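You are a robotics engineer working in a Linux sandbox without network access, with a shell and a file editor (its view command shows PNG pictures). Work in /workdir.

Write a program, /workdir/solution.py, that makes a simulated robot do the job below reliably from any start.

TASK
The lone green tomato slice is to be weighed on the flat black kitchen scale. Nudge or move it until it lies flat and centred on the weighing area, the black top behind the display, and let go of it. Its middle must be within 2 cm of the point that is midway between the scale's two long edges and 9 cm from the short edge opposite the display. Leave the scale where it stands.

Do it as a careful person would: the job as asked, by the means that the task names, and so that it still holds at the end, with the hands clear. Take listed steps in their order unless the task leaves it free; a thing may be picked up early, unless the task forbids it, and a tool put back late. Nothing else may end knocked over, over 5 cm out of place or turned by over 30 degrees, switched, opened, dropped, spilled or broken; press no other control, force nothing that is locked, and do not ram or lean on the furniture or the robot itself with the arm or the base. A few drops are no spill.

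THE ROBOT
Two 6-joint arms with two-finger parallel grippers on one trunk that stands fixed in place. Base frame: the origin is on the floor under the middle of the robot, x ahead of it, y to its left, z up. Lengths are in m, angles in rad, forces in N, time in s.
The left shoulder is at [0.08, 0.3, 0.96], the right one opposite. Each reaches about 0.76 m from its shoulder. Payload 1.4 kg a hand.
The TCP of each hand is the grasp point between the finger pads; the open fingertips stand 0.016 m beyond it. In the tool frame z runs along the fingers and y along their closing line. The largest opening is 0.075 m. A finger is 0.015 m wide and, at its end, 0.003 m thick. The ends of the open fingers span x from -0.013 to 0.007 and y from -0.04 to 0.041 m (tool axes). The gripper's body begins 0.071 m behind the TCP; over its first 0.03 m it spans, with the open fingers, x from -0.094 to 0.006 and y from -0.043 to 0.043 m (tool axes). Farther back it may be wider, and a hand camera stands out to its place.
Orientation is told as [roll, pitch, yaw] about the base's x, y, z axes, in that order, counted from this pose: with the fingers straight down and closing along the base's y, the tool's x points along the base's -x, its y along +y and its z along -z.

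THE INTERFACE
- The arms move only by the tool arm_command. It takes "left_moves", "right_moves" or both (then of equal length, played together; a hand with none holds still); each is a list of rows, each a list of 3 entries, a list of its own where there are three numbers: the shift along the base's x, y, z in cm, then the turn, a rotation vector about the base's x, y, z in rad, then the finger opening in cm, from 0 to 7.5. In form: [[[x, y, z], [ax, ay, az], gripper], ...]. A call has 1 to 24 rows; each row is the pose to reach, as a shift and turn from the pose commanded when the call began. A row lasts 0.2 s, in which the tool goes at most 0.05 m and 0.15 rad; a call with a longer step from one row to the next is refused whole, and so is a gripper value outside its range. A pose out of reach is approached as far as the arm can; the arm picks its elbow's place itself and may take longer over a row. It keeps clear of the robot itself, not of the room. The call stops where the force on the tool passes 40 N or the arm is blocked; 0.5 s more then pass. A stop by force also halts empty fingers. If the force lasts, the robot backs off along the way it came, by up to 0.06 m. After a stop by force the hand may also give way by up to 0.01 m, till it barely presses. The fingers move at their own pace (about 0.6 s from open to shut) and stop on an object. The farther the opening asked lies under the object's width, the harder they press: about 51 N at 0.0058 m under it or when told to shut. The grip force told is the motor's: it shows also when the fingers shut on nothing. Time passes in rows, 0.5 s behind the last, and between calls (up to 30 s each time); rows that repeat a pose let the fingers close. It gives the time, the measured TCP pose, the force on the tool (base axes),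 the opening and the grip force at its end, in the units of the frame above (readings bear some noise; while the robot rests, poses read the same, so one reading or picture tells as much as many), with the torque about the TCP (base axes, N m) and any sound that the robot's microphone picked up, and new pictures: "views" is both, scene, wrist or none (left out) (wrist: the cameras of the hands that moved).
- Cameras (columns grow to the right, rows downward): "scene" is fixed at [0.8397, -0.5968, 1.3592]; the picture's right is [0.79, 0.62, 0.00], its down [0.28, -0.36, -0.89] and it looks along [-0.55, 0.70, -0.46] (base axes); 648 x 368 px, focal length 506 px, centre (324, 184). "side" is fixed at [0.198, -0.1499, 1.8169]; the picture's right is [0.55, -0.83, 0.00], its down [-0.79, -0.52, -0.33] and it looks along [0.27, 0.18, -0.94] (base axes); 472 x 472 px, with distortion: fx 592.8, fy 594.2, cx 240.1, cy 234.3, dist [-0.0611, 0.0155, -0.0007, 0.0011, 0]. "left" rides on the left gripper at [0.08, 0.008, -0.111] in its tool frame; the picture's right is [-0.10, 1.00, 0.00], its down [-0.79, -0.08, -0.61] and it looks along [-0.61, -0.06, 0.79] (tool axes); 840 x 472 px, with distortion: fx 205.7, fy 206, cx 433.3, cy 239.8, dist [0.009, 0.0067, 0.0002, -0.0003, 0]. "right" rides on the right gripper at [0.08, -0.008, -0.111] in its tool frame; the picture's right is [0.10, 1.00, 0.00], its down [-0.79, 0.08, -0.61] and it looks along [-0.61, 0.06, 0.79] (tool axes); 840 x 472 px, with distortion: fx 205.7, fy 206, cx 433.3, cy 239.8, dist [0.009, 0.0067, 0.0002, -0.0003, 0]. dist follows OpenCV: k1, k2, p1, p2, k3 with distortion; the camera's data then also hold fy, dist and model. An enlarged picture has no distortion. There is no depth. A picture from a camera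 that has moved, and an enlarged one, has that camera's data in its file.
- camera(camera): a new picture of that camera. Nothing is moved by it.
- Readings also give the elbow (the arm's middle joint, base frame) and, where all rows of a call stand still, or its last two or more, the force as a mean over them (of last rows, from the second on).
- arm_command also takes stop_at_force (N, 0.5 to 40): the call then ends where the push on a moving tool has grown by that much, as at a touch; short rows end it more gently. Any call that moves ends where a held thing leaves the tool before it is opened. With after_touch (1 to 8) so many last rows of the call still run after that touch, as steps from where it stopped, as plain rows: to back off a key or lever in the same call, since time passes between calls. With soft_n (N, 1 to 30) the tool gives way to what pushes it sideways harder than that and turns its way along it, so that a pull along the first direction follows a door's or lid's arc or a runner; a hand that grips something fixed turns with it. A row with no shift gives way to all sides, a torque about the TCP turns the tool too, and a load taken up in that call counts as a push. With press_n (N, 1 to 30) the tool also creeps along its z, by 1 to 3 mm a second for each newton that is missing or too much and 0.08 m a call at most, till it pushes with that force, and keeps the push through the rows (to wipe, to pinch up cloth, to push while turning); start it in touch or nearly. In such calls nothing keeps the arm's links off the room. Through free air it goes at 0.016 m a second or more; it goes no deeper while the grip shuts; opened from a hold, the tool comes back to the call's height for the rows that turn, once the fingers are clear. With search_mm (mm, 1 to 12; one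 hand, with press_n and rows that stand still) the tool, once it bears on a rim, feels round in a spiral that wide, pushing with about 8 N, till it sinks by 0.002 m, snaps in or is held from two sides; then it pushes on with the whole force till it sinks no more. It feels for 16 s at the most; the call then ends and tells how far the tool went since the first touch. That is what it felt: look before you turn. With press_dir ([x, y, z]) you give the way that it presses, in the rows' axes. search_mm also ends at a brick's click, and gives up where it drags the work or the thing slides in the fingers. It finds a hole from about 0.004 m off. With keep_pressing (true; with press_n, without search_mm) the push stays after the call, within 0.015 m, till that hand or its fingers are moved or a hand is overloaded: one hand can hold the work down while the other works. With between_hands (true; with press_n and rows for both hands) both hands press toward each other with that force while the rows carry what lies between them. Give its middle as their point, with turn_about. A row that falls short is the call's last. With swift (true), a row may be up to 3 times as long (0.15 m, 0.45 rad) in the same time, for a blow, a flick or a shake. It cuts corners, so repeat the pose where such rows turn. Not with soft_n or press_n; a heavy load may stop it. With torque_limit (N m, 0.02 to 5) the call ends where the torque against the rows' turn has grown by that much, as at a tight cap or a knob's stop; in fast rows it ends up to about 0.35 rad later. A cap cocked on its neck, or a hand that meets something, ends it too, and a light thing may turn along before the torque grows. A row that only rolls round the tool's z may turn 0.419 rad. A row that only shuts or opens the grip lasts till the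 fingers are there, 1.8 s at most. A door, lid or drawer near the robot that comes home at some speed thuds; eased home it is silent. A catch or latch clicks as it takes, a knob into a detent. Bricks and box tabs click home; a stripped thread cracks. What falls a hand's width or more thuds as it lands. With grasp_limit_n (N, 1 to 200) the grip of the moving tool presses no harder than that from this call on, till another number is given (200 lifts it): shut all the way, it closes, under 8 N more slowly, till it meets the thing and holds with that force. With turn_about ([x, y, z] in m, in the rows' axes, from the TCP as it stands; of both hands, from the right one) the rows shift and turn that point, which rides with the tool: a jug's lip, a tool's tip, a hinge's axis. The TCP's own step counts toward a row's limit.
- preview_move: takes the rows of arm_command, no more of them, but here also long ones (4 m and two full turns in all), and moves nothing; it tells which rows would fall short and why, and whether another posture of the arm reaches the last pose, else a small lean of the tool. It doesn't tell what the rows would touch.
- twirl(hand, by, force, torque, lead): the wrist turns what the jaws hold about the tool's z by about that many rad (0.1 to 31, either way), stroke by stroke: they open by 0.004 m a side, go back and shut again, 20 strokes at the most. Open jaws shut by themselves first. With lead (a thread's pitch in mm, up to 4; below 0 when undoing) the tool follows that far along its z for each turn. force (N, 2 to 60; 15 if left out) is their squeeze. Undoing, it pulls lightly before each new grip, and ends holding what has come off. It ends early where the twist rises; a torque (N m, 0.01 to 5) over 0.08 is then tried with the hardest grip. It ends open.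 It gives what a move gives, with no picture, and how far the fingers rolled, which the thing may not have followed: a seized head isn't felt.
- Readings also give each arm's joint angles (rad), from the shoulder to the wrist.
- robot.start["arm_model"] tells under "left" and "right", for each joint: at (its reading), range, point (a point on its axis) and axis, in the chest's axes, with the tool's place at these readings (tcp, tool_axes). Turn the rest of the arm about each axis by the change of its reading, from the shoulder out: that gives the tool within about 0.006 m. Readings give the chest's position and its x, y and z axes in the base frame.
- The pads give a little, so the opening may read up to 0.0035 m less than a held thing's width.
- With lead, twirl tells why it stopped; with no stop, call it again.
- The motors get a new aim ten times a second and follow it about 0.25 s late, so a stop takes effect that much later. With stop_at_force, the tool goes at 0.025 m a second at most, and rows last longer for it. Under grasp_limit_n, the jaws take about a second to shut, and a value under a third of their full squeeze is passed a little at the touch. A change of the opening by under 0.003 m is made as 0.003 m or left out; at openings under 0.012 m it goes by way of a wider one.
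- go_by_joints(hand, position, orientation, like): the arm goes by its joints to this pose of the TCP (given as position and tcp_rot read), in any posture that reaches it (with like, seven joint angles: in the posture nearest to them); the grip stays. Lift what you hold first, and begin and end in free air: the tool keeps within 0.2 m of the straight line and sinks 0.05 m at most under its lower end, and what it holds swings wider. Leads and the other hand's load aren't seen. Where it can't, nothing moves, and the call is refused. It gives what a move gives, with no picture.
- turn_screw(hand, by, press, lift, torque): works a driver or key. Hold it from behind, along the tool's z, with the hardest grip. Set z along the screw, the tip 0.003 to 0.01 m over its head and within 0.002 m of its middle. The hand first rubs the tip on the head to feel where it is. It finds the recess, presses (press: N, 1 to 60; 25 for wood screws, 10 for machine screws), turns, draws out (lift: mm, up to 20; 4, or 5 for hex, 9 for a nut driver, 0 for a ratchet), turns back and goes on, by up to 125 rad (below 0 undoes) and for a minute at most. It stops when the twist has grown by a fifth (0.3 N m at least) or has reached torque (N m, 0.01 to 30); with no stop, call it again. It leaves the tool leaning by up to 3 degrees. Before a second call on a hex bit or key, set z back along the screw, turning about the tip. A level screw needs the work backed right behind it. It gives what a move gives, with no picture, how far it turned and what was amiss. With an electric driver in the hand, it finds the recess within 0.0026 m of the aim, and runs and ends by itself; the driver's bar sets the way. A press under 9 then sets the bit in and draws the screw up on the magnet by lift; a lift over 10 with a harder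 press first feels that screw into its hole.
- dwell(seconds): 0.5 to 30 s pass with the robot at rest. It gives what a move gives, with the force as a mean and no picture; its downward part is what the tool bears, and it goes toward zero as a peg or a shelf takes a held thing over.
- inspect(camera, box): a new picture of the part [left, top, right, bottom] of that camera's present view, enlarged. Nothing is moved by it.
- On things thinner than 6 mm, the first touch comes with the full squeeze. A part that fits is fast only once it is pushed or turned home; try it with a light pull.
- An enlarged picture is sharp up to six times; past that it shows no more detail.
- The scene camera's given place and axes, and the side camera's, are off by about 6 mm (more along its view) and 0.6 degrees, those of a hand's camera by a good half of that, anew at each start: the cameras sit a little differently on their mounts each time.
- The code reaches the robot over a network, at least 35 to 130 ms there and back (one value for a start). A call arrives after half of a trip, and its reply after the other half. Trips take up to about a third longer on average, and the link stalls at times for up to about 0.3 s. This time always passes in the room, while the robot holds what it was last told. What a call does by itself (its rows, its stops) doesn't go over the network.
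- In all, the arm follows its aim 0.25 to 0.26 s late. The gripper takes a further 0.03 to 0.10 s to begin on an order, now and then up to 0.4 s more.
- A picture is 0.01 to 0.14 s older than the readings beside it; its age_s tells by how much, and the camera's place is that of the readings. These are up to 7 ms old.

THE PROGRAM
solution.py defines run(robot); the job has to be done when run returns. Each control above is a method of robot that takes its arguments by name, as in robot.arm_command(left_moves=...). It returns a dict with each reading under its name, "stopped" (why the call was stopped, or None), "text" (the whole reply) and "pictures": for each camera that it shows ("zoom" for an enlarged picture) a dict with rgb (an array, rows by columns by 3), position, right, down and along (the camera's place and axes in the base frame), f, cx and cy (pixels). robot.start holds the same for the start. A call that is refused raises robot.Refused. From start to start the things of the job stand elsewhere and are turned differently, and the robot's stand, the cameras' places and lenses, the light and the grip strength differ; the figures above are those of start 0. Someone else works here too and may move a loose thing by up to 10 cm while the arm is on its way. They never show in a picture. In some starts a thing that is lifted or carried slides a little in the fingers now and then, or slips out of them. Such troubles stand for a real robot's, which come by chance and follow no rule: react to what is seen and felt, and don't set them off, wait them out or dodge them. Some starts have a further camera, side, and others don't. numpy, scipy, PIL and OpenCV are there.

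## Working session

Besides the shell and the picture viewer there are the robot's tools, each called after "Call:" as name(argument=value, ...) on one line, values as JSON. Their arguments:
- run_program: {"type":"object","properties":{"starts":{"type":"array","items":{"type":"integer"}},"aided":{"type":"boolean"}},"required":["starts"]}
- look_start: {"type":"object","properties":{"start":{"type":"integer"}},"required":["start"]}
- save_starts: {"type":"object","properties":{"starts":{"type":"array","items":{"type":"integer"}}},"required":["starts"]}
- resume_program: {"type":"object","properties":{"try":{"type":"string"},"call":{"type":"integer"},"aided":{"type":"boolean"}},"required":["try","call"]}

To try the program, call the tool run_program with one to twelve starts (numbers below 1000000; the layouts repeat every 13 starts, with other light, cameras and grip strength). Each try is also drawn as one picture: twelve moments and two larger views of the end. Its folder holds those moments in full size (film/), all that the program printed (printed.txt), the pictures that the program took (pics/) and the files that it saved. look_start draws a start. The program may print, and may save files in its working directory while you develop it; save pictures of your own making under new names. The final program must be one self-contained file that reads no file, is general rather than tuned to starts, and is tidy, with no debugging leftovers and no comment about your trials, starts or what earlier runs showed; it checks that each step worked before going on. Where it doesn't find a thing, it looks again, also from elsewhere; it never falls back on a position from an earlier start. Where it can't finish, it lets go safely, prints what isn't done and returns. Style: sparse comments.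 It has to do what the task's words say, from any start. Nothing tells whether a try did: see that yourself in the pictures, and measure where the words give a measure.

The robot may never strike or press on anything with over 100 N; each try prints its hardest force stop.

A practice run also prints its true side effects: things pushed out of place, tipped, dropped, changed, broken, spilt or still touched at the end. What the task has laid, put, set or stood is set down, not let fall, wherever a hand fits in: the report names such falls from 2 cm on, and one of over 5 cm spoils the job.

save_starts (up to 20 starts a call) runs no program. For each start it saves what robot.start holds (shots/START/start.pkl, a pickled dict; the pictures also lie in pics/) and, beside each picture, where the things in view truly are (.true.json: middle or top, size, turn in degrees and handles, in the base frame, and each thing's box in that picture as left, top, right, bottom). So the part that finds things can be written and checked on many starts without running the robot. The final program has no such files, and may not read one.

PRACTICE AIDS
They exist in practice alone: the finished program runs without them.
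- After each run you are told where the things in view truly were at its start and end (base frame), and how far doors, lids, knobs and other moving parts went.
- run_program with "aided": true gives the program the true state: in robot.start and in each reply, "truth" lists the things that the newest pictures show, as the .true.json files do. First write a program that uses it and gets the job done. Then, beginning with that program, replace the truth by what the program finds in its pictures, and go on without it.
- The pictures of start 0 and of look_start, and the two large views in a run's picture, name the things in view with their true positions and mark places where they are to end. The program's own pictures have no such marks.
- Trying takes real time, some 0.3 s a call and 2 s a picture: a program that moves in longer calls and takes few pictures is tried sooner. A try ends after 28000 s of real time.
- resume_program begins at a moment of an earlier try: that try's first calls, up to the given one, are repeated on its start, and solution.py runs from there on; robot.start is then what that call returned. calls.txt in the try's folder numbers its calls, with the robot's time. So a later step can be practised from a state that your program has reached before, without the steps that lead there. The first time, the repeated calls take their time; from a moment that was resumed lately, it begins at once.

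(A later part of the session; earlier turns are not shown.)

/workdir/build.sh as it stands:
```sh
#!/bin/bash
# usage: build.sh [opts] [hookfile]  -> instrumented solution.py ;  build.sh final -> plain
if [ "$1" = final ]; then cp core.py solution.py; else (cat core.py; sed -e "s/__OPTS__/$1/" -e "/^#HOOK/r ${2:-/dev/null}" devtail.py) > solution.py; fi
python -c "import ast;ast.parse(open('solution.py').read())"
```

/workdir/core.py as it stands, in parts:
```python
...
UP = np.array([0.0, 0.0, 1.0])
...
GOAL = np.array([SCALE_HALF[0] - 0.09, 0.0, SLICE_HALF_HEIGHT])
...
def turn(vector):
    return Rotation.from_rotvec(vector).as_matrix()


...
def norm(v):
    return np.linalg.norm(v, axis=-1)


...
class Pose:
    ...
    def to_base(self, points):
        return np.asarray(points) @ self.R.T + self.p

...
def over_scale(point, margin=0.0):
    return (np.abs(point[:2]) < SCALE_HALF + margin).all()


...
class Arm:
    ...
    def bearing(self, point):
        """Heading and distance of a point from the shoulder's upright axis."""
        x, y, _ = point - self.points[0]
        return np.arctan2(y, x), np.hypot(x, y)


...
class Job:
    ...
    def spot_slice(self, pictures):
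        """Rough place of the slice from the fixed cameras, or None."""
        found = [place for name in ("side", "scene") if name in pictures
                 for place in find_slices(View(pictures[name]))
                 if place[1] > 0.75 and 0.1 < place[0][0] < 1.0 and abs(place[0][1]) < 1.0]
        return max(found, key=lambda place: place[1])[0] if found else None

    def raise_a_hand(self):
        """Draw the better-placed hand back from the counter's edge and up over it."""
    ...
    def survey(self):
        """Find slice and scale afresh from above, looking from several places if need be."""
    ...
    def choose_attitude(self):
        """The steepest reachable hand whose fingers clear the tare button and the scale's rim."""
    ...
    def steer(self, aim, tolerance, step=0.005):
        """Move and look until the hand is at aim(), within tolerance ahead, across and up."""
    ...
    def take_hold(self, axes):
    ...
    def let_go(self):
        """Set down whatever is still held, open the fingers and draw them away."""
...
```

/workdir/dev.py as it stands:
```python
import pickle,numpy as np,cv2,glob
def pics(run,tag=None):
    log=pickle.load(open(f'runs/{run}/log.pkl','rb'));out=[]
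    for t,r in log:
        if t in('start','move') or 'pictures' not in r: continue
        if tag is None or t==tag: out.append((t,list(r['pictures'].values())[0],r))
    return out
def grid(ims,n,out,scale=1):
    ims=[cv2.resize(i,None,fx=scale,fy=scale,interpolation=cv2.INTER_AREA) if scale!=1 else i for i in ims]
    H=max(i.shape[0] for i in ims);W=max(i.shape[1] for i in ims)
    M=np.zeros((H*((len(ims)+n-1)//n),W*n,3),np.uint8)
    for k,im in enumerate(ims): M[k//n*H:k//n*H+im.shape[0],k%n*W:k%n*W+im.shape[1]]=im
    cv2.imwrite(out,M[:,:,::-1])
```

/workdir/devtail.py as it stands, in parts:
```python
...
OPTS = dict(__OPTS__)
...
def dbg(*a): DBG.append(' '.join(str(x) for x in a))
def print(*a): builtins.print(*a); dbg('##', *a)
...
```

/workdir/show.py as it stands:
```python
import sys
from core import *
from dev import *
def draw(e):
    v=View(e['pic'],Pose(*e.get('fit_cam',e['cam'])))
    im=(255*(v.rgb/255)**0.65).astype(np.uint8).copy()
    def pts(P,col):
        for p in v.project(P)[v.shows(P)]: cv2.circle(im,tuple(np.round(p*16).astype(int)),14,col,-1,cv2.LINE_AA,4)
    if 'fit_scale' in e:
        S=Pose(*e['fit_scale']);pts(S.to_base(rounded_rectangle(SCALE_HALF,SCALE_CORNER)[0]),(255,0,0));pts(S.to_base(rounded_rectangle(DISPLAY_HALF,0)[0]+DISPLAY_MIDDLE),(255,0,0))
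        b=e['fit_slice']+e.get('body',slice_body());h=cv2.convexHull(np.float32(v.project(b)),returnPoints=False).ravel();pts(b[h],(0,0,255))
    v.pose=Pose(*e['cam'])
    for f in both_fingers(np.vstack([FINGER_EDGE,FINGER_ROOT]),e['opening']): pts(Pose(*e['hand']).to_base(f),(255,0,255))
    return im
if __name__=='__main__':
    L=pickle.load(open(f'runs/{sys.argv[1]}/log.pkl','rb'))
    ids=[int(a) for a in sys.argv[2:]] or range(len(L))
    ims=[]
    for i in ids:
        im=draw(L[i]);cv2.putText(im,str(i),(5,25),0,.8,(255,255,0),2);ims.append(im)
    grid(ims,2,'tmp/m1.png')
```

View /workdir/shots/28/pics/000_right.png

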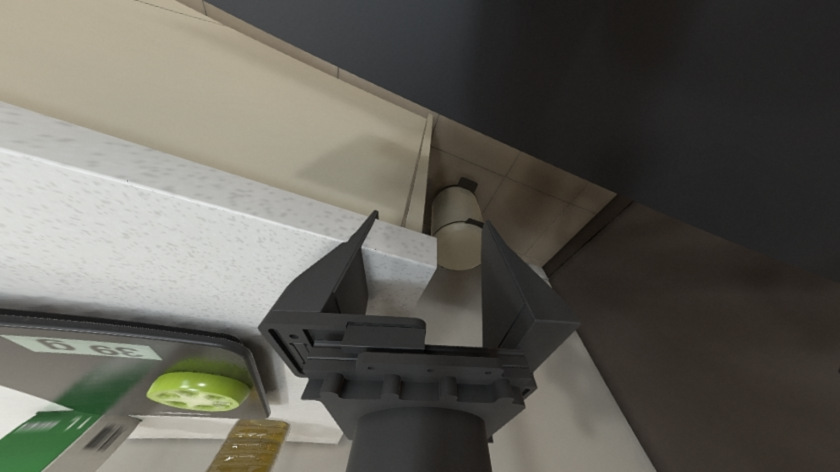

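```bash
cd /workdir && cat > hook2.py <<'E'
_do = Job.do
def do(s):
    s.slice = s.spot_slice(s.robot.start["pictures"]); s.raise_a_hand(); s.survey()
    key = min(OPTS['cases'], key=lambda k: norm(np.array(k) - [t for t in s.robot.start['truth'] if t['name'] == 'green tomato slice'][0]['centre'][:2]))
    x, y = OPTS['cases'][key]
    place = np.array([x * 1e-3, y * 1e-3, GOAL[2]])
    a, b = s.choose_attitude(); s.take_hold(a)
    try:
        R = turn((s.hand.arm.bearing(s.scale.to_base(place))[0] - s.hand.arm.bearing(s.slice)[0]) * UP) @ a
        s.steer(lambda: Pose(s.scale.to_base(place) - R @ s.held, R), (0.004, 0.004, 0.003), 0.004)
    except Retry as e: dbg('prep', e)
    if over_scale(place, 0.03): s.held = None
    s.let_go()
    dbg('=========== PREPARED', x, y)
    s.raise_a_hand = lambda: None
    s.spot = s.spot_slice
    keep = s.slice
    first = [True]
    def spot(p):
        if first: first.pop(); return keep
        return s.spot(p)
    s.spot_slice = spot
    _do(s)
Job.do = do
E
python - <<'E'
import json
for s in range(13):
    T=json.load(open(f'/workdir/shots/{s}/pics/000_scene.true.json'))
    T=T if isinstance(T,list) else T.get('things',T)
    d={t['name']:t for t in T}
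    print(s,d['green tomato slice']['centre'],d['kitchen scale']['centre'],d['kitchen scale']['yaw'])
E
```

```text
0 [0.566, -0.001, 0.933] [0.566, -0.043, 0.919] -45.0
1 [0.552, -0.119, 0.935] [0.56, -0.048, 0.919] -45.0
2 [0.431, -0.434, 0.933] [0.45, -0.481, 0.919] -90.0
3 [0.565, -0.105, 0.933] [0.532, -0.08, 0.919] -45.0
4 [0.556, -0.116, 0.933] [0.487, -0.121, 0.919] -45.0
5 [0.58, 0.021, 0.933] [0.522, 0.001, 0.919] -45.0
6 [0.5, 0.035, 0.933] [0.497, -0.04, 0.919] -45.0
7 [0.609, -0.073, 0.933] [0.631, -0.107, 0.919] -45.0
8 [0.626, -0.104, 0.933] [0.594, -0.071, 0.919] -45.0
9 [0.646, -0.061, 0.933] [0.61, -0.087, 0.919] -45.0
10 [0.531, 0.069, 0.933] [0.507, 0.016, 0.919] -45.0
11 [0.472, -0.129, 0.933] [0.499, -0.11, 0.919] -45.0
12 [0.492, 0.005, 0.933] [0.541, -0.018, 0.919] -45.0
```

```bash
cd /workdir && cat > cases.txt <<'E'
cases={(0.566,-0.001):(20,135),(0.552,-0.119):(20,-128),(0.565,-0.105):(20,95),(0.556,-0.116):(20,-95),(0.58,0.021):(20,78),(0.5,0.035):(155,0),(0.609,-0.073):(-70,10),(0.626,-0.104):(-45,-40),(0.646,-0.061):(0,110),(0.531,0.069):(120,20),(0.472,-0.129):(100,-70),(0.492,0.005):(-50,125)}
E
./build.sh "$(cat cases.txt)" hook2.py
```

```text
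(no output)
```

Call:
run_program(starts=[0,1,3,4,5,6,7,8,9,10,11,12], aided=true)

```text
start 0: the program ran to its end; ended at 105 s after 66 calls; force stops 0; side effects: none; picture: runs/021_start0/film.png
truly, at the start (base frame, m): green tomato slice middle [0.566, -0.001, 0.933], turned 173.0 degrees; kitchen scale pan top [0.579, -0.03, 0.928], turned -45.0 degrees; kitchen scale tare button middle [0.544, -0.143, 0.929], slid to -0.0 (shut 0.0, open 0.002); sunflower oil bottle middle [0.636, 0.255, 1.046], turned -45.0 degrees; kitchen scale middle [0.566, -0.043, 0.919], turned -45.0 degrees; lid middle [0.636, 0.255, 1.177], turned -45.0 degrees; measuring jug middle [0.779, -0.256, 0.982], turned -15.0 degrees; cupboard door middle [0.489, -0.165, 0.515], turned to 0.0 degrees (shut 0.0, open 94.0); buttermilk carton middle [0.771, 0.106, 1.026], turned -35.0 degrees
truly, at the end (base frame, m): green tomato slice middle [0.586, -0.028, 0.933], turned 171.0 degrees; kitchen scale pan top [0.579, -0.03, 0.928], turned -45.0 degrees; kitchen scale tare button middle [0.544, -0.143, 0.929], slid to -0.0 (shut 0.0, open 0.002); kitchen scale middle [0.566, -0.043, 0.919], turned -45.0 degrees; sunflower oil bottle middle [0.636, 0.255, 1.046], turned -45.0 degrees; lid middle [0.636, 0.255, 1.177], turned -45.0 degrees; measuring jug middle [0.779, -0.256, 0.982], turned -15.0 degrees; lid middle [0.771, 0.106, 1.141], turned -35.0 degrees; buttermilk carton middle [0.771, 0.106, 1.026], turned -35.0 degrees
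truly, parts that move: kitchen scale tare button slides from 0 (shut) to 2 (open) mm: -0 at the start, -0 to -0 on the way, -0 at the end; cupboard door turns from 0 (shut) to 94 (open) degrees: 0 at the start, 0 to 0 on the way, 0 at the end
Looking again: the scale is no longer where it was.
Done: the slice lies 0.6 cm from the middle of the weighing area.

start 1: the program ran to its end; ended at 93 s after 63 calls; force stops 0; side effects: none; picture: runs/021_start1/film.png
truly, at the start (base frame, m): green tomato slice middle [0.552, -0.119, 0.935], turned 2.0 degrees; kitchen scale pan top [0.573, -0.035, 0.928], turned -45.0 degrees; kitchen scale tare button middle [0.538, -0.148, 0.929], slid to -0.0 (shut 0.0, open 0.002); sunflower oil bottle middle [0.672, 0.148, 1.046], turned -45.0 degrees; kitchen scale middle [0.56, -0.048, 0.919], turned -45.0 degrees; cupboard door middle [0.524, -0.271, 0.515], turned to 0.0 degrees (shut 0.0, open 94.0); lid middle [0.672, 0.148, 1.177], turned -45.0 degrees
truly, at the end (base frame, m): green tomato slice middle [0.573, -0.034, 0.933], turned 11.0 degrees; kitchen scale pan top [0.571, -0.035, 0.928], turned -45.0 degrees; kitchen scale tare button middle [0.536, -0.147, 0.929], slid to -0.0 (shut 0.0, open 0.002); kitchen scale middle [0.559, -0.047, 0.919], turned -45.0 degrees; sunflower oil bottle middle [0.672, 0.148, 1.046], turned -45.0 degrees; lid middle [0.672, 0.148, 1.177], turned -45.0 degrees; measuring jug middle [0.771, -0.26, 0.982], turned -15.0 degrees; lid middle [0.806, 0.0, 1.141], turned -35.0 degrees; buttermilk carton middle [0.806, 0.0, 1.026], turned -35.0 degrees
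truly, parts that move: kitchen scale tare button slides from 0 (shut) to 2 (open) mm: -0 at the start, -0 to -0 on the way, -0 at the end; cupboard door turns from 0 (shut) to 94 (open) degrees: 0 at the start, 0 to 0 on the way, 0 at the end
Done: the slice lies 0.2 cm from the middle of the weighing area.

start 3: the program ran to its end; ended at 76 s after 75 calls; force stops 0; side effects: none; picture: runs/021_start3/film.png
truly, at the start (base frame, m): green tomato slice middle [0.565, -0.105, 0.933], turned 87.0 degrees; kitchen scale pan top [0.545, -0.067, 0.928], turned -45.0 degrees; kitchen scale tare button middle [0.511, -0.18, 0.929], slid to -0.0 (shut 0.0, open 0.002); kitchen scale middle [0.532, -0.08, 0.919], turned -45.0 degrees; sunflower oil bottle middle [0.707, 0.113, 1.046], turned -45.0 degrees; measuring jug middle [0.745, -0.292, 0.982], turned -15.0 degrees; cupboard door middle [0.559, -0.306, 0.515], turned to 0.0 degrees (shut 0.0, open 94.0)
truly, at the end (base frame, m): green tomato slice middle [0.468, 0.014, 0.925], turned 102.0 degrees; kitchen scale pan top [0.545, -0.067, 0.928], turned -45.0 degrees; kitchen scale middle [0.532, -0.08, 0.919], turned -45.0 degrees; kitchen scale tare button middle [0.511, -0.18, 0.929], slid to -0.0 (shut 0.0, open 0.002); sunflower oil bottle middle [0.707, 0.113, 1.046], turned -45.0 degrees
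truly, parts that move: kitchen scale tare button slides from 0 (shut) to 2 (open) mm: -0 at the start, -0 to -0 on the way, -0 at the end; cupboard door turns from 0 (shut) to 94 (open) degrees: 0 at the start, 0 to 0 on the way, 0 at the end
Looking again: no clear way to take the slice is within reach.
Looking again: no clear way to take the slice is within reach.
Looking again: no clear way to take the slice is within reach.
Looking again: no clear way to take the slice is within reach.
Looking again: no clear way to take the slice is within reach.
Looking again: no clear way to take the slice is within reach.
Not done: the slice wasn't seen lying centred on the weighing area.

start 4: the program ran to its end; ended at 192 s after 193 calls; force stops 0; side effects: none; picture: runs/021_start4/film.png
truly, at the start (base frame, m): green tomato slice middle [0.556, -0.116, 0.933], turned -73.0 degrees; kitchen scale pan top [0.5, -0.108, 0.928], turned -45.0 degrees; kitchen scale tare button middle [0.465, -0.221, 0.929], slid to -0.0 (shut 0.0, open 0.002); kitchen scale middle [0.487, -0.121, 0.919], turned -45.0 degrees; sunflower oil bottle middle [0.672, 0.148, 1.046], turned -45.0 degrees; measuring jug middle [0.699, -0.333, 0.982], turned -15.0 degrees; lid middle [0.672, 0.148, 1.177], turned -45.0 degrees; cupboard door middle [0.524, -0.271, 0.515], turned to 0.0 degrees (shut 0.0, open 94.0)
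truly, at the end (base frame, m): green tomato slice middle [0.585, -0.182, 0.925], turned -78.0 degrees; kitchen scale pan top [0.5, -0.108, 0.928], turned -45.0 degrees; kitchen scale tare button middle [0.465, -0.221, 0.929], slid to -0.0 (shut 0.0, open 0.002); measuring jug middle [0.699, -0.333, 0.982], turned -15.0 degrees; kitchen scale middle [0.487, -0.121, 0.919], turned -45.0 degrees; sunflower oil bottle middle [0.672, 0.148, 1.046], turned -45.0 degrees; lid middle [0.672, 0.148, 1.177], turned -45.0 degrees
truly, parts that move: kitchen scale tare button slides from 0 (shut) to 2 (open) mm: -0 at the start, -0 to -0 on the way, -0 at the end; cupboard door turns from 0 (shut) to 94 (open) degrees: 0 at the start, 0 to 0 on the way, 0 at the end
Looking again: the slice and the scale weren't both found.
Looking again: the slice and the scale weren't both found.
Looking again: the slice and the scale weren't both found.
Looking again: the slice and the scale weren't both found.
Looking again: the slice and the scale weren't both found.
Looking again: the slice and the scale weren't both found.
Looking again: the slice and the scale weren't both found.
Not done: the slice wasn't seen lying centred on the weighing area.

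start 5: the program ran to its end; ended at 76 s after 48 calls; force stops 0; side effects: none; picture: runs/021_start5/film.png
truly, at the start (base frame, m): green tomato slice middle [0.58, 0.021, 0.933], turned 1.0 degrees; kitchen scale pan top [0.535, 0.014, 0.928], turned -45.0 degrees; kitchen scale tare button middle [0.5, -0.098, 0.929], slid to -0.0 (shut 0.0, open 0.002); kitchen scale middle [0.522, 0.001, 0.919], turned -45.0 degrees; measuring jug middle [0.735, -0.211, 0.982], turned -15.0 degrees; sunflower oil bottle middle [0.707, 0.184, 1.046], turned -45.0 degrees; cupboard door middle [0.559, -0.236, 0.515], turned to 0.0 degrees (shut 0.0, open 94.0); lid middle [0.707, 0.184, 1.177], turned -45.0 degrees
truly, at the end (base frame, m): green tomato slice middle [0.534, 0.012, 0.933], turned -4.0 degrees; kitchen scale pan top [0.535, 0.014, 0.928], turned -45.0 degrees; kitchen scale tare button middle [0.5, -0.098, 0.929], slid to -0.0 (shut 0.0, open 0.002); kitchen scale middle [0.522, 0.001, 0.919], turned -45.0 degrees; sunflower oil bottle middle [0.707, 0.184, 1.046], turned -45.0 degrees; measuring jug middle [0.735, -0.211, 0.982], turned -15.0 degrees; lid middle [0.707, 0.184, 1.177], turned -45.0 degrees; cupboard door middle [0.559, -0.236, 0.515], turned to 0.0 degrees (shut 0.0, open 94.0)
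truly, parts that move: kitchen scale tare button slides from 0 (shut) to 2 (open) mm: -0 at the start, -0 to -0 on the way, -0 at the end; cupboard door turns from 0 (shut) to 94 (open) degrees: 0 at the start, 0 to 0 on the way, 0 at the end
Done: the slice lies 0.4 cm from the middle of the weighing area.

start 6: the program ran to its end; ended at 203 s after 188 calls; force stops 0; side effects: none; picture: runs/021_start6/film.png
truly, at the start (base frame, m): green tomato slice middle [0.5, 0.035, 0.933], turned 169.0 degrees; kitchen scale pan top [0.51, -0.028, 0.928], turned -45.0 degrees; kitchen scale tare button middle [0.475, -0.14, 0.929], slid to -0.0 (shut 0.0, open 0.002); kitchen scale middle [0.497, -0.04, 0.919], turned -45.0 degrees; measuring jug middle [0.709, -0.252, 0.982], turned -15.0 degrees; sunflower oil bottle middle [0.707, 0.255, 1.046], turned -45.0 degrees; cupboard door middle [0.559, -0.165, 0.515], turned to 0.0 degrees (shut 0.0, open 94.0); lid middle [0.707, 0.255, 1.177], turned -45.0 degrees
truly, at the end (base frame, m): green tomato slice middle [0.593, 0.066, 0.915], turned 176.0 degrees; kitchen scale pan top [0.508, -0.028, 0.928], turned -45.0 degrees; kitchen scale tare button middle [0.474, -0.141, 0.929], slid to -0.0 (shut 0.0, open 0.002); kitchen scale middle [0.495, -0.041, 0.919], turned -45.0 degrees; measuring jug middle [0.709, -0.252, 0.982], turned -15.0 degrees; cupboard door middle [0.559, -0.165, 0.515], turned to 0.0 degrees (shut 0.0, open 94.0)
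truly, parts that move: kitchen scale tare button slides from 0 (shut) to 2 (open) mm: -0 at the start, -0 to -0 on the way, -0 at the end; cupboard door turns from 0 (shut) to 94 (open) degrees: 0 at the start, 0 to 0 on the way, 0 at the end
Looking again: the slice and the scale weren't both found.
Looking again: the hand doesn't settle where it should.
Looking again: the slice and the scale weren't both found.
Looking again: the slice and the scale weren't both found.
Looking again: the slice and the scale weren't both found.
Looking again: the slice and the scale weren't both found.
Looking again: the slice and the scale weren't both found.
Not done: the slice wasn't seen lying centred on the weighing area.

start 7: the program ran to its end; ended at 186 s after 184 calls; force stops 0; side effects: none; picture: runs/021_start7/film.png
truly, at the start (base frame, m): green tomato slice middle [0.609, -0.073, 0.933], turned -65.0 degrees; kitchen scale pan top [0.643, -0.095, 0.928], turned -45.0 degrees; kitchen scale tare button middle [0.609, -0.207, 0.929], slid to -0.0 (shut 0.0, open 0.002); sunflower oil bottle middle [0.636, 0.255, 1.046], turned -45.0 degrees; kitchen scale middle [0.631, -0.107, 0.919], turned -45.0 degrees; lid middle [0.636, 0.255, 1.177], turned -45.0 degrees; cupboard door middle [0.489, -0.165, 0.515], turned to 0.0 degrees (shut 0.0, open 94.0); buttermilk carton middle [0.771, 0.106, 1.026], turned -35.0 degrees
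truly, at the end (base frame, m): green tomato slice middle [0.574, -0.148, 0.933], turned -70.0 degrees; kitchen scale pan top [0.643, -0.095, 0.928], turned -45.0 degrees; sunflower oil bottle middle [0.636, 0.255, 1.046], turned -45.0 degrees; kitchen scale tare button middle [0.609, -0.207, 0.929], slid to -0.0 (shut 0.0, open 0.002); lid middle [0.636, 0.255, 1.177], turned -45.0 degrees; kitchen scale middle [0.631, -0.107, 0.919], turned -45.0 degrees; buttermilk carton middle [0.771, 0.106, 1.026], turned -35.0 degrees
truly, parts that move: kitchen scale tare button slides from 0 (shut) to 2 (open) mm: -0 at the start, -0 to -0 on the way, -0 at the end; cupboard door turns from 0 (shut) to 94 (open) degrees: 0 at the start, 0 to 0 on the way, 0 at the end
Looking again: the slice and the scale weren't both found.
Looking again: the slice and the scale weren't both found.
Looking again: the slice and the scale weren't both found.
Looking again: the slice and the scale weren't both found.
Looking again: the slice and the scale weren't both found.
Looking again: the slice and the scale weren't both found.
Looking again: the slice and the scale weren't both found.
Not done: the slice wasn't seen lying centred on the weighing area.

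start 8: the program ran to its end; ended at 70 s after 47 calls; force stops 0; side effects: none; picture: runs/021_start8/film.png
truly, at the start (base frame, m): green tomato slice middle [0.626, -0.104, 0.933], turned 133.0 degrees; kitchen scale pan top [0.607, -0.058, 0.928], turned -45.0 degrees; kitchen scale tare button middle [0.572, -0.17, 0.929], slid to -0.0 (shut 0.0, open 0.002); sunflower oil bottle middle [0.636, 0.255, 1.046], turned -45.0 degrees; kitchen scale middle [0.594, -0.071, 0.919], turned -45.0 degrees; lid middle [0.636, 0.255, 1.177], turned -45.0 degrees; cupboard door middle [0.489, -0.165, 0.515], turned to 0.0 degrees (shut 0.0, open 94.0); measuring jug middle [0.806, -0.282, 0.982], turned -15.0 degrees; buttermilk carton middle [0.771, 0.106, 1.026], turned -35.0 degrees
truly, at the end (base frame, m): green tomato slice middle [0.607, -0.06, 0.933], turned 137.0 degrees; kitchen scale pan top [0.607, -0.058, 0.928], turned -45.0 degrees; kitchen scale tare button middle [0.572, -0.17, 0.929], slid to -0.0 (shut 0.0, open 0.002); kitchen scale middle [0.594, -0.071, 0.919], turned -45.0 degrees; sunflower oil bottle middle [0.636, 0.255, 1.046], turned -45.0 degrees; lid middle [0.636, 0.255, 1.177], turned -45.0 degrees; measuring jug middle [0.806, -0.282, 0.982], turned -15.0 degrees; lid middle [0.771, 0.106, 1.141], turned -35.0 degrees; buttermilk carton middle [0.771, 0.106, 1.026], turned -35.0 degrees
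truly, parts that move: kitchen scale tare button slides from 0 (shut) to 2 (open) mm: -0 at the start, -0 to -0 on the way, -0 at the end; cupboard door turns from 0 (shut) to 94 (open) degrees: 0 at the start, 0 to 0 on the way, 0 at the end
Done: the slice lies 0.2 cm from the middle of the weighing area.

start 9: the program ran to its end; ended at 186 s after 194 calls; force stops 0; side effects: none; picture: runs/021_start9/film.png
truly, at the start (base frame, m): green tomato slice middle [0.646, -0.061, 0.933], turned -159.0 degrees; kitchen scale pan top [0.623, -0.074, 0.928], turned -45.0 degrees; kitchen scale tare button middle [0.588, -0.187, 0.929], slid to -0.0 (shut 0.0, open 0.002); sunflower oil bottle middle [0.636, 0.255, 1.046], turned -45.0 degrees; kitchen scale middle [0.61, -0.087, 0.919], turned -45.0 degrees; lid middle [0.636, 0.255, 1.177], turned -45.0 degrees; cupboard door middle [0.489, -0.165, 0.515], turned to 0.0 degrees (shut 0.0, open 94.0); measuring jug middle [0.822, -0.299, 0.982], turned -15.0 degrees; buttermilk carton middle [0.771, 0.106, 1.026], turned -35.0 degrees
truly, at the end (base frame, m): green tomato slice middle [0.528, -0.011, 0.926], turned -148.0 degrees; kitchen scale pan top [0.623, -0.074, 0.928], turned -45.0 degrees; sunflower oil bottle middle [0.636, 0.255, 1.046], turned -45.0 degrees; kitchen scale tare button middle [0.588, -0.187, 0.929], slid to -0.0 (shut 0.0, open 0.002); kitchen scale middle [0.61, -0.087, 0.919], turned -45.0 degrees; lid middle [0.636, 0.255, 1.177], turned -45.0 degrees; measuring jug middle [0.822, -0.299, 0.982], turned -15.0 degrees; buttermilk carton middle [0.771, 0.106, 1.026], turned -35.0 degrees
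truly, parts that move: kitchen scale tare button slides from 0 (shut) to 2 (open) mm: -0 at the start, -0 to -0 on the way, -0 at the end; cupboard door turns from 0 (shut) to 94 (open) degrees: 0 at the start, 0 to 0 on the way, 0 at the end
Looking again: the slice and the scale weren't both found.
Looking again: the slice and the scale weren't both found.
Looking again: the slice and the scale weren't both found.
Looking again: the slice and the scale weren't both found.
Looking again: the slice and the scale weren't both found.
Looking again: the slice and the scale weren't both found.
Looking again: the slice and the scale weren't both found.
Not done: the slice wasn't seen lying centred on the weighing area.

start 10: the program ran to its end; ended at 192 s after 191 calls; force stops 0; side effects: none; picture: runs/021_start10/film.png
truly, at the start (base frame, m): green tomato slice middle [0.531, 0.069, 0.933], turned -146.0 degrees; kitchen scale pan top [0.52, 0.029, 0.928], turned -45.0 degrees; kitchen scale tare button middle [0.485, -0.083, 0.929], slid to -0.0 (shut 0.0, open 0.002); kitchen scale middle [0.507, 0.016, 0.919], turned -45.0 degrees; sunflower oil bottle middle [0.672, 0.219, 1.046], turned -45.0 degrees; measuring jug middle [0.719, -0.195, 0.982], turned -15.0 degrees; cupboard door middle [0.524, -0.2, 0.515], turned to 0.0 degrees (shut 0.0, open 94.0); lid middle [0.672, 0.219, 1.177], turned -45.0 degrees
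truly, at the end (base frame, m): green tomato slice middle [0.591, 0.126, 0.925], turned -143.0 degrees; kitchen scale pan top [0.52, 0.029, 0.928], turned -45.0 degrees; kitchen scale tare button middle [0.485, -0.083, 0.929], slid to -0.0 (shut 0.0, open 0.002); kitchen scale middle [0.507, 0.016, 0.919], turned -45.0 degrees; measuring jug middle [0.719, -0.195, 0.982], turned -15.0 degrees; cupboard door middle [0.524, -0.2, 0.515], turned to 0.0 degrees (shut 0.0, open 94.0); sunflower oil bottle middle [0.672, 0.219, 1.046], turned -45.0 degrees; lid middle [0.672, 0.219, 1.177], turned -45.0 degrees
truly, parts that move: kitchen scale tare button slides from 0 (shut) to 2 (open) mm: -0 at the start, -0 to -0 on the way, -0 at the end; cupboard door turns from 0 (shut) to 94 (open) degrees: 0 at the start, 0 to 0 on the way, 0 at the end
Looking again: the slice and the scale weren't both found.
Looking again: the slice and the scale weren't both found.
Looking again: the slice and the scale weren't both found.
Looking again: the slice and the scale weren't both found.
Looking again: the slice and the scale weren't both found.
Looking again: the slice and the scale weren't both found.
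Looking again: the slice and the scale weren't both found.
Not done: the slice wasn't seen lying centred on the weighing area.

start 11: the program ran to its end; ended at 86 s after 57 calls; force stops 0; side effects: none; picture: runs/021_start11/film.png
truly, at the start (base frame, m): green tomato slice middle [0.472, -0.129, 0.933], turned -97.0 degrees; kitchen scale pan top [0.511, -0.097, 0.928], turned -45.0 degrees; kitchen scale tare button middle [0.477, -0.209, 0.929], slid to -0.0 (shut 0.0, open 0.002); kitchen scale middle [0.499, -0.11, 0.919], turned -45.0 degrees; measuring jug middle [0.71, -0.322, 0.982], turned -15.0 degrees; sunflower oil bottle middle [0.707, 0.184, 1.046], turned -45.0 degrees; cupboard door middle [0.559, -0.236, 0.515], turned to 0.0 degrees (shut 0.0, open 94.0); lid middle [0.707, 0.184, 1.177], turned -45.0 degrees
truly, at the end (base frame, m): green tomato slice middle [0.515, -0.098, 0.933], turned -98.0 degrees; kitchen scale pan top [0.511, -0.097, 0.928], turned -45.0 degrees; kitchen scale tare button middle [0.477, -0.209, 0.929], slid to -0.0 (shut 0.0, open 0.002); kitchen scale middle [0.499, -0.11, 0.919], turned -45.0 degrees; sunflower oil bottle middle [0.707, 0.184, 1.046], turned -45.0 degrees; measuring jug middle [0.71, -0.322, 0.982], turned -15.0 degrees; lid middle [0.707, 0.184, 1.177], turned -45.0 degrees
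truly, parts that move: kitchen scale tare button slides from 0 (shut) to 2 (open) mm: -0 at the start, -0 to -0 on the way, -0 at the end; cupboard door turns from 0 (shut) to 94 (open) degrees: 0 at the start, 0 to 0 on the way, 0 at the end
Done: the slice lies 0.4 cm from the middle of the weighing area.

start 12: the program ran to its end; ended at 197 s after 185 calls; force stops 0; side effects: none; picture: runs/021_start12/film.png
truly, at the start (base frame, m): green tomato slice middle [0.492, 0.005, 0.933], turned 156.0 degrees; kitchen scale pan top [0.554, -0.005, 0.928], turned -45.0 degrees; kitchen scale tare button middle [0.519, -0.117, 0.929], slid to -0.0 (shut 0.0, open 0.002); sunflower oil bottle middle [0.636, 0.255, 1.046], turned -45.0 degrees; kitchen scale middle [0.541, -0.018, 0.919], turned -45.0 degrees; measuring jug middle [0.753, -0.229, 0.982], turned -15.0 degrees; lid middle [0.636, 0.255, 1.177], turned -45.0 degrees; cupboard door middle [0.489, -0.165, 0.515], turned to 0.0 degrees (shut 0.0, open 94.0); buttermilk carton middle [0.771, 0.106, 1.026], turned -35.0 degrees
truly, at the end (base frame, m): green tomato slice middle [0.433, 0.033, 0.925], turned 167.0 degrees; kitchen scale pan top [0.554, -0.005, 0.928], turned -45.0 degrees; kitchen scale tare button middle [0.519, -0.117, 0.929], slid to -0.0 (shut 0.0, open 0.002); kitchen scale middle [0.541, -0.018, 0.919], turned -45.0 degrees; measuring jug middle [0.753, -0.229, 0.982], turned -15.0 degrees; cupboard door middle [0.489, -0.165, 0.515], turned to 0.0 degrees (shut 0.0, open 94.0)
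truly, parts that move: kitchen scale tare button slides from 0 (shut) to 2 (open) mm: -0 at the start, -0 to -0 on the way, -0 at the end; cupboard door turns from 0 (shut) to 94 (open) degrees: 0 at the start, 0 to 0 on the way, 0 at the end
Looking again: the slice and the scale weren't both found.
Looking again: the slice and the scale weren't both found.
Looking again: the slice and the scale weren't both found.
Looking again: the slice and the scale weren't both found.
Looking again: the slice and the scale weren't both found.
Looking again: the slice and the scale weren't both found.
Looking again: the slice and the scale weren't both found.
Not done: the slice wasn't seen lying centred on the weighing area.
```

```bash
cd /workdir; cat show2.py; for s in 0 1 3 4 6 7 9 10 12; do echo "== $s"; sed -n '/PREPARED/,$p' runs/021_start$s/debug.txt | grep -vE '^  move' | cut -c1-190 | head -$( [ $s = 0 -o $s = 1 -o $s = 6 ] && echo 22 || echo 4 ); done
```

```text
import sys
from show import *
ims=[]
for a in sys.argv[2:]:
    st,i=a.split(':');L=pickle.load(open(f'runs/{sys.argv[1]}_start{st}/log.pkl','rb'))
    im=draw(L[int(i)]);cv2.putText(im,a,(5,25),0,.8,(255,255,0),2);ims.append(im)
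grid(ims,2,'tmp/m1.png')
== 0
=========== PREPARED 20 135
 far9 g-s [-186.1    1.9  170.5] roll -0.2 pitch 35.7 sl [ 19.9 134.4 -12.5] TRUE [ 19.8 131.5 -13. ] g-T [-186.2    4.7  171. ] tilt 0 [0.02, 0.89] 104/104
 look10 g-s [-29.2  -0.9  57.3] roll 0.2 pitch 35.5 sl [ 19.9 134.2 -12.6] TRUE [ 19.8 131.5 -13. ] g-T [-29.3   1.8  57.7] tilt 0 [0.87] 35/35
 look11 g-s [-17.6  -0.7  21.5] roll 0.1 pitch 34.6 sl [ 19.8 134.2 -12.7] TRUE [ 19.8 131.5 -13. ] g-T [-17.8   1.9  21.9] tilt 0 [0.89] 22/22
 look12 g-s [-4.7 -0.3  1.1] roll 0.1 pitch 34.6 sl [ 19.8 134.2 -12.7] TRUE [ 19.8 131.5 -13. ] g-T [-4.9  2.4  1.5] tilt 0 [] 0/1
## Looking again: the scale is no longer where it was.
 far13 g-s [-183.9    1.1  153.8] roll -0.1 pitch 35.3 sl [ 20.  134.4 -12.5] TRUE [ 19.8 131.5 -13. ] g-T [-184.     4.   154.3] tilt 0 [0.89, 0.89] 102/102
 look14 g-s [-31.5   0.4  55.9] roll 0.1 pitch 34.8 sl [ 19.9 134.3 -12.6] TRUE [ 19.8 131.5 -13. ] g-T [-31.6   3.1  56.3] tilt 0 [0.88] 34/34
 look15 g-s [-14.4   0.2  22.8] roll 0.1 pitch 35.0 sl [ 20.  134.1 -12.4] TRUE [ 19.8 131.5 -13. ] g-T [-14.4   2.9  23.4] tilt 0 [0.89] 22/22
 look16 g-s [-1.1 -0.3  1.1] roll -0.0 pitch 35.1 sl [ 20.  134.3 -12.4] TRUE [ 19.8 131.5 -13. ] g-T [-1.1  2.4  1.8] tilt 0 [0.92] 13/13
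   STOP stopped in row 2 (right hand): the held thing left the tool; the commanded pose is now the
 grip 0.059 0.0583 4.3
 look17 g-s [-0.4  0.5  0.6] roll -0.1 pitch 35.6 sl [ 20.5 132.9 -11.1] TRUE [ 21.9 129.4 -12. ] g-T [-2.1  3.9  1.5] tilt 1 [0.88] 17/17
 look18 g-s [0.3 0.3 2.1] roll -0.1 pitch 34.9 sl [ 20.4 132.6  13.6] TRUE [ 23.3 129.4  12. ] g-T [-2.9  3.3  3.6] tilt 5 [0.72] 25/25
 look19 g-s [0.3 0.4 2.1] roll -0.2 pitch 34.7 sl [ 19.2 132.6  10.5] TRUE [ 21.9 129.4   9. ] g-T [-2.7  3.3  3.6] tilt 5 [0.71] 24/24
 look20 g-s [0.1 0.4 1.8] roll 0.2 pitch 36.3 sl [ 23.6 133.3  22.4] TRUE [ 25.5 130.1  20. ] g-T [-2.   3.4  4.2] tilt 5 [0.72] 29/29
 look21 g-s [0.3 0.3 2. ] roll 0.0 pitch 35.0 sl [ 16.5 133.1  18.1] TRUE [ 19.1 130.8  16. ] g-T [-2.5  2.4  4.2] tilt 5 [0.74] 27/27
 look22 g-s [0.3 0.2 2.2] roll 0.2 pitch 34.9 sl [21.2  5.5 18.1] TRUE [23.3  2.1 16. ] g-T [-2.6  2.8  4.2] tilt 6 [0.72] 75/75
 look23 g-s [-0.   0.3  1.4] roll 0.3 pitch 35.4 sl [22.7 -0.7  9. ] TRUE [24.7 -3.5  7. ] g-T [-2.8  2.4  3.4] tilt 4 [0.75] 80/80
 grip 0.075 0.0749 0.0
 far24 g-s [-189.    -1.   156.7] roll -0.1 pitch 35.6 sl [25.8 -2.8  5.5] TRUE [24.7 -3.5  5. ] g-T [-188.2    0.   157.2] tilt 0 [0.12, 0.87] 104/104
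## Done: the slice lies 0.6 cm from the middle of the weighing area.
== 1
=========== PREPARED 20 -128
 far13 g-s [-191.4    5.5  164. ] roll -0.3 pitch 34.1 sl [   5.8 -127.   -12.5] TRUE [   4.9 -123.7  -13. ] g-T [-189.1    3.   164.5] tilt 0 [0.09, 0.99] 92/124
 look14 g-s [-32.2  -3.9  40.6] roll -1.1 pitch 37.0 sl [   6.1 -126.6  -12.6] TRUE [   4.9 -123.7  -13. ] g-T [-29.4  -5.2  41. ] tilt 0 [0.86] 49/49
 look15 g-s [-16.    1.   18.2] roll -0.0 pitch 38.2 sl [   6.  -126.6  -12.7] TRUE [   4.9 -123.7  -13. ] g-T [-13.3  -0.2  18.5] tilt 0 [0.79] 28/28
 look16 g-s [ 1.1 -0.5  2.4] roll 0.5 pitch 39.7 sl [   6.1 -126.5  -12.7] TRUE [   4.9 -123.7  -13. ] g-T [ 3.9 -1.7  2.8] tilt 0 [0.76] 20/20
 look17 g-s [-0.4 -3.2  1.2] roll -0.3 pitch 39.7 sl [   7.  -125.6  -12.2] TRUE [   4.9 -123.7  -13. ] g-T [ 2.3 -3.1  2. ] tilt 0 [0.76] 20/20
 grip 0.059 0.0594 2.1
 look18 g-s [-0.8  0.5  0.7] roll -0.3 pitch 39.5 sl [   3.8 -128.6  -12.5] TRUE [   2.1 -126.6  -12. ] g-T [1.9 0.2 0.3] tilt 0 [0.75] 22/22
 look19 g-s [-0.7  0.1  0.9] roll -0.9 pitch 37.8 sl [  -1.9 -125.6   10. ] TRUE [  -4.2 -123.    10. ] g-T [ 2.8 -0.1  0.9] tilt 1 [0.95] 52/52
 look20 g-s [-0.7  0.1  0.8] roll -0.3 pitch 40.1 sl [   7.3 -130.2   16.2] TRUE [   4.9 -128.    16. ] g-T [2.5 0.1 1. ] tilt 1 [0.93] 49/49
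 look21 g-s [-0.7  0.1  0.9] roll -1.0 pitch 38.6 sl [19.1 -6.1  9.9] TRUE [17.  -5.7 10. ] g-T [1.3 0.8 0.8] tilt 1 [0.92] 69/69
 look22 g-s [-0.7  0.1  0.7] roll -0.3 pitch 39.2 sl [20.5 -1.3  5.6] TRUE [19.1 -0.7  6. ] g-T [0.7 0.3 0.3] tilt 0 [0.92] 82/83
 grip 0.075 0.075 0.0
 far23 g-s [-185.9    4.3  155.9] roll 0.1 pitch 36.1 sl [19.9 -1.9  5.5] TRUE [19.1 -0.7  5. ] g-T [-184.7    3.5  156.4] tilt 0 [0.04, 1.0] 140/140
## Done: the slice lies 0.2 cm from the middle of the weighing area.
== 3
=========== PREPARED 20 95
 FARFAIL8 g-s [-184.7    0.8  149.3] roll 0.1 pitch 35.0 sl [22.7 94.3  5.5] TRUE [ 21.2 111.7  -3. ] g-T [-180.7  -16.2  157.8] tilt 18 [0.3, 0.02] None
 far9 g-s [-204.3   -8.6  171.5] roll 0.0 pitch 35.4 sl [ 39.8 109.7 -12.5] TRUE [ 21.2 111.7  -3. ] g-T [-185.5   -8.1  162. ] tilt 18 [0.08, 0.59] 104/104
## Looking again: no clear way to take the slice is within reach.
== 4
=========== PREPARED 20 -95
 FARFAIL9 g-s [-182.6   -1.4  149.6] roll -0.5 pitch 35.1 sl [ 21.3 -95.2   7.1] TRUE [  26.2 -112.4   -3. ] g-T [-196.4   10.   159.7] tilt 18 [0.2, 0.0] None
 FARFAIL10 g-s [-182.5   -0.1  149.7] roll -0.0 pitch 35.7 sl [  19.  -105.5    7. ] TRUE [  26.2 -112.4   -3. ] g-T [-192.3    1.6  159.7] tilt 18 [0.07, 0.45] 119/123
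 FARFAIL11 g-s [-170.1  110.7  175.9] roll 0.0 pitch 34.6 sl [  21.3 -141.   -95.6] TRUE [  26.2 -112.4   -3. ] g-T [-162.2   82.7   83.4] tilt 18 [0.18] None
== 6
=========== PREPARED 155 0
 FARFAIL7 g-s [-183.9   -1.   148.7] roll -0.1 pitch 35.3 sl [142.7   8.8   4.8] TRUE [142.8   7.1 -13. ] g-T [-185.5   -0.5  166.5] tilt 0 [0.74] 82/103
 FARFAIL8 g-s [-183.9   -1.   148.7] roll -0.1 pitch 35.3 sl [142.7   8.8   4.8] TRUE [142.8   7.1 -13. ] g-T [-185.5   -0.5  166.5] tilt 0 [0.89, 0.16] 109/139
 FARFAIL9 g-s [-168.8  119.4  171.8] roll 0.6 pitch 34.0 sl [142.7   8.8   4.8] TRUE [142.8   7.1 -13. ] g-T [-170.3  120.4  189.7] tilt 0 [0.8] 86/103
 FARFAIL10 g-s [-168.8  119.4  171.8] roll 0.6 pitch 34.0 sl [142.7   8.8   4.8] TRUE [142.8   7.1 -13. ] g-T [-170.3  120.4  189.7] tilt 0 [1.0, 0.27] 74/139
 FARFAIL11 g-s [-171.  -119.3  174.1] roll 0.3 pitch 34.4 sl [145.4  -7.6 -36.1] TRUE [142.8   7.1 -13. ] g-T [-156.2 -119.1  151. ] tilt 0 [0.66] 57/104
 FARFAIL12 g-s [-171.  -119.3  174.1] roll 0.3 pitch 34.4 sl [145.4  -7.6 -36.1] TRUE [142.8   7.1 -13. ] g-T [-156.2 -119.1  151. ] tilt 0 [0.71, 0.07] 66/104
 FARFAIL13 g-s [-93.4 313.9 207.3] roll -0.0 pitch 34.6 sl [145.4  -7.6 -36.1] TRUE [142.8   7.1 -13. ] g-T [-82.3 304.  184.2] tilt 0 [0.56] 0/1
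 FARFAIL14 g-s [-93.4 313.9 207.3] roll -0.0 pitch 34.6 sl [145.4  -7.6 -36.1] TRUE [142.8   7.1 -13. ] g-T [-82.3 304.  184.2] tilt 0 [0.88, 0.2] 16/101
 FARFAIL15 g-s [ -92.2 -316.4  208.3] roll -0.1 pitch 35.0 sl [145.7  -7.9 -36.8] TRUE [142.8   7.1 -13. ] g-T [ -78.1 -310.6  184.6] tilt 0 [0.29] None
 FARFAIL16 g-s [ -92.2 -316.4  208.3] roll -0.1 pitch 35.0 sl [145.7  -7.9 -36.8] TRUE [142.8   7.1 -13. ] g-T [ -78.1 -310.6  184.6] tilt 0 [0.58] 16/139
## Looking again: the slice and the scale weren't both found.
 far17 g-s [-170.9   -4.9  125.2] roll 0.0 pitch 35.1 sl [145.    7.8 -12.5] TRUE [142.8   7.1 -13. ] g-T [-170.9   -2.7  125.7] tilt 0 [0.05, 0.74] 31/32
 look18 g-s [-28.1   1.7  60.5] roll -0.1 pitch 36.7 sl [143.8   7.3 -13.2] TRUE [142.8   7.1 -13. ] g-T [-27.4   2.5  60.3] tilt 0 [0.68] 36/36
 look19 g-s [-14.9  -2.7  24.1] roll -0.2 pitch 37.0 sl [143.8   7.3 -13.2] TRUE [142.8   7.1 -13. ] g-T [-14.3  -1.8  23.9] tilt 0 [0.68] 26/26
 look20 g-s [-13.8   0.9  22.9] roll 0.2 pitch 36.7 sl [143.8   7.2 -13.2] TRUE [142.8   7.1 -13. ] g-T [-13.2   1.6  22.7] tilt 0 [0.67] 29/29
 look21 g-s [-3.7 -4.1 18. ] roll -1.0 pitch 38.2 sl [143.8   7.2 -13.1] TRUE [142.8   7.1 -13. ] g-T [-3.  -3.4 17.9] tilt 0 [0.68] 28/28
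 look22 g-s [5.8 2.3 1.7] roll -0.5 pitch 38.6 sl [143.7   7.  -13. ] TRUE [142.8   7.1 -13. ] g-T [6.5 2.7 1.8] tilt 0 [0.58] 16/16
 look23 g-s [5.6 2.4 1.7] roll -0.2 pitch 38.5 sl [143.4   6.7 -12.9] TRUE [142.8   7.1 -13. ] g-T [6.3 2.4 1.8] tilt 0 [0.55] 15/15
 look24 g-s [3.7 3.7 2.4] roll -0.3 pitch 38.1 sl [143.5   6.7 -12.8] TRUE [143.5   6.4 -13. ] g-T [3.4 3.9 2.6] tilt 0 [0.57] 17/17
 look25 g-s [1.5 4.3 4.5] roll 0.3 pitch 37.8 sl [143.5   6.6 -12.6] TRUE [143.5   6.4 -13. ] g-T [1.3 4.5 4.9] tilt 0 [0.64] 18/18
 look26 g-s [1.7 4.4 4.6] roll 0.3 pitch 38.0 sl [143.5   6.7 -12.7] TRUE [143.5   6.4 -13. ] g-T [1.5 4.6 4.9] tilt 0 [0.62] 17/17
== 7
=========== PREPARED -70 10
 FARFAIL8 g-s [-184.4   -0.7  151. ] roll 0.1 pitch 35.4 sl [-71.9  12.4   5.7] TRUE [-69.3  11.3   5. ] g-T [-187.2   -1.   151.7] tilt 0 [0.92, 0.0] 0/1
 FARFAIL9 g-s [-184.4   -0.7  151. ] roll 0.1 pitch 35.4 sl [-71.9  12.4   5.7] TRUE [-69.3  11.3   5. ] g-T [-187.2   -1.   151.7] tilt 0 [1.0, 0.08] 55/139
 FARFAIL10 g-s [-170.7  107.3  175.6] roll 0.1 pitch 34.5 sl [-75.8  10.    4.6] TRUE [-69.3  11.3   5. ] g-T [-176.6  104.2  175.2] tilt 0 [0.92] 0/1
== 9
=========== PREPARED 0 110
 FARFAIL9 g-s [-183.1    0.6  150.8] roll -0.1 pitch 35.5 sl [ -1.4 108.1   5.2] TRUE [ -4.2 111.7  -2. ] g-T [-179.5   -2.2  158. ] tilt 17 [0.22] None
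 FARFAIL10 g-s [-183.     0.9  150.8] roll 0.0 pitch 35.9 sl [ -3.3 114.5  11.5] TRUE [ -4.2 111.7  -2. ] g-T [-182.6    3.9  164.4] tilt 17 [0.43, 0.39] 85/104
 FARFAIL11 g-s [-169.8  109.5  176.7] roll -0.1 pitch 34.5 sl [ -8.5 108.4  -4.3] TRUE [ -4.2 111.7  -2. ] g-T [-174.   106.1  174.4] tilt 17 [0.25, 0.02] None
== 10
=========== PREPARED 120 20
 FARFAIL8 g-s [-183.     1.5  150.1] roll 0.3 pitch 35.4 sl [118.5  19.    4.4] TRUE [137.2  18.4  -3. ] g-T [-191.5  -15.   157.5] tilt 17 [0.2] None
 FARFAIL9 g-s [-183.     1.5  150.1] roll 0.3 pitch 35.4 sl [118.5  19.    4.4] TRUE [137.2  18.4  -3. ] g-T [-191.5  -15.   157.5] tilt 17 [0.58] 63/125
 FARFAIL10 g-s [-171.4  116.3  175.9] roll 0.1 pitch 34.5 sl [154.4   5.7 -67.2] TRUE [137.2  18.4  -3. ] g-T [-150.6  121.4  111.7] tilt 17 [0.25] None
== 12
=========== PREPARED -50 125
 FARFAIL8 g-s [-144.2   -1.6  149.4] roll -0.0 pitch 35.6 sl [-50.  123.4   4.1] TRUE [-40.3 112.4  -3. ] g-T [-156.7   -9.1  156.5] tilt 16 [0.33, 0.13] None
 FARFAIL9 g-s [-144.    -2.1  149.5] roll -0.2 pitch 36.2 sl [-48.2 128.4   5.9] TRUE [-40.3 112.4  -3. ] g-T [-161.2   -7.   158.4] tilt 16 [0.13, 0.49] 68/132
 FARFAIL10 g-s [-138.2   90.8  175.8] roll -0.1 pitch 34.3 sl [-44.7 123.4 -13.7] TRUE [-40.3 112.4  -3. ] g-T [-150.1   91.1  165. ] tilt 16 [0.33, 0.11] None
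```

```bash
cd /workdir && cat show.py | head -40; python - <<'E'
import pickle,cv2,numpy as np
from dev import grid
ims=[]
for st,i in ((6,7),(6,8),(3,8),(4,9),(7,8),(10,8)):
    L=pickle.load(open(f'runs/021_start{st}/log.pkl','rb'));im=cv2.resize(np.array(L[i]['pic']['rgb'],np.uint8),(640,360));cv2.putText(im,f'{st}:{i}',(5,25),0,.8,(255,255,0),2);ims.append(im)
grid(ims,3,'tmp/m1.png')
E
```

```text
import sys
from core import *
from dev import *
def draw(e):
    v=View(e['pic'],Pose(*e.get('fit_cam',e['cam'])))
    im=(255*(v.rgb/255)**0.65).astype(np.uint8).copy()
    def pts(P,col):
        for p in v.project(P)[v.shows(P)]: cv2.circle(im,tuple(np.round(p*16).astype(int)),14,col,-1,cv2.LINE_AA,4)
    if 'fit_scale' in e:
        S=Pose(*e['fit_scale']);pts(S.to_base(rounded_rectangle(SCALE_HALF,SCALE_CORNER)[0]),(255,0,0));pts(S.to_base(rounded_rectangle(DISPLAY_HALF,0)[0]+DISPLAY_MIDDLE),(255,0,0))
        b=e['fit_slice']+e.get('body',slice_body());h=cv2.convexHull(np.float32(v.project(b)),returnPoints=False).ravel();pts(b[h],(0,0,255))
    v.pose=Pose(*e['cam'])
    for f in both_fingers(np.vstack([FINGER_EDGE,FINGER_ROOT]),e['opening']): pts(Pose(*e['hand']).to_base(f),(255,0,255))
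    return im
if __name__=='__main__':
    L=pickle.load(open(f'runs/{sys.argv[1]}/log.pkl','rb'))
    ids=[int(a) for a in sys.argv[2:]] or range(len(L))
    ims=[]
    for i in ids:
        im=draw(L[i]);cv2.putText(im,str(i),(5,25),0,.8,(255,255,0),2);ims.append(im)
    grid(ims,2,'tmp/m1.png')
```

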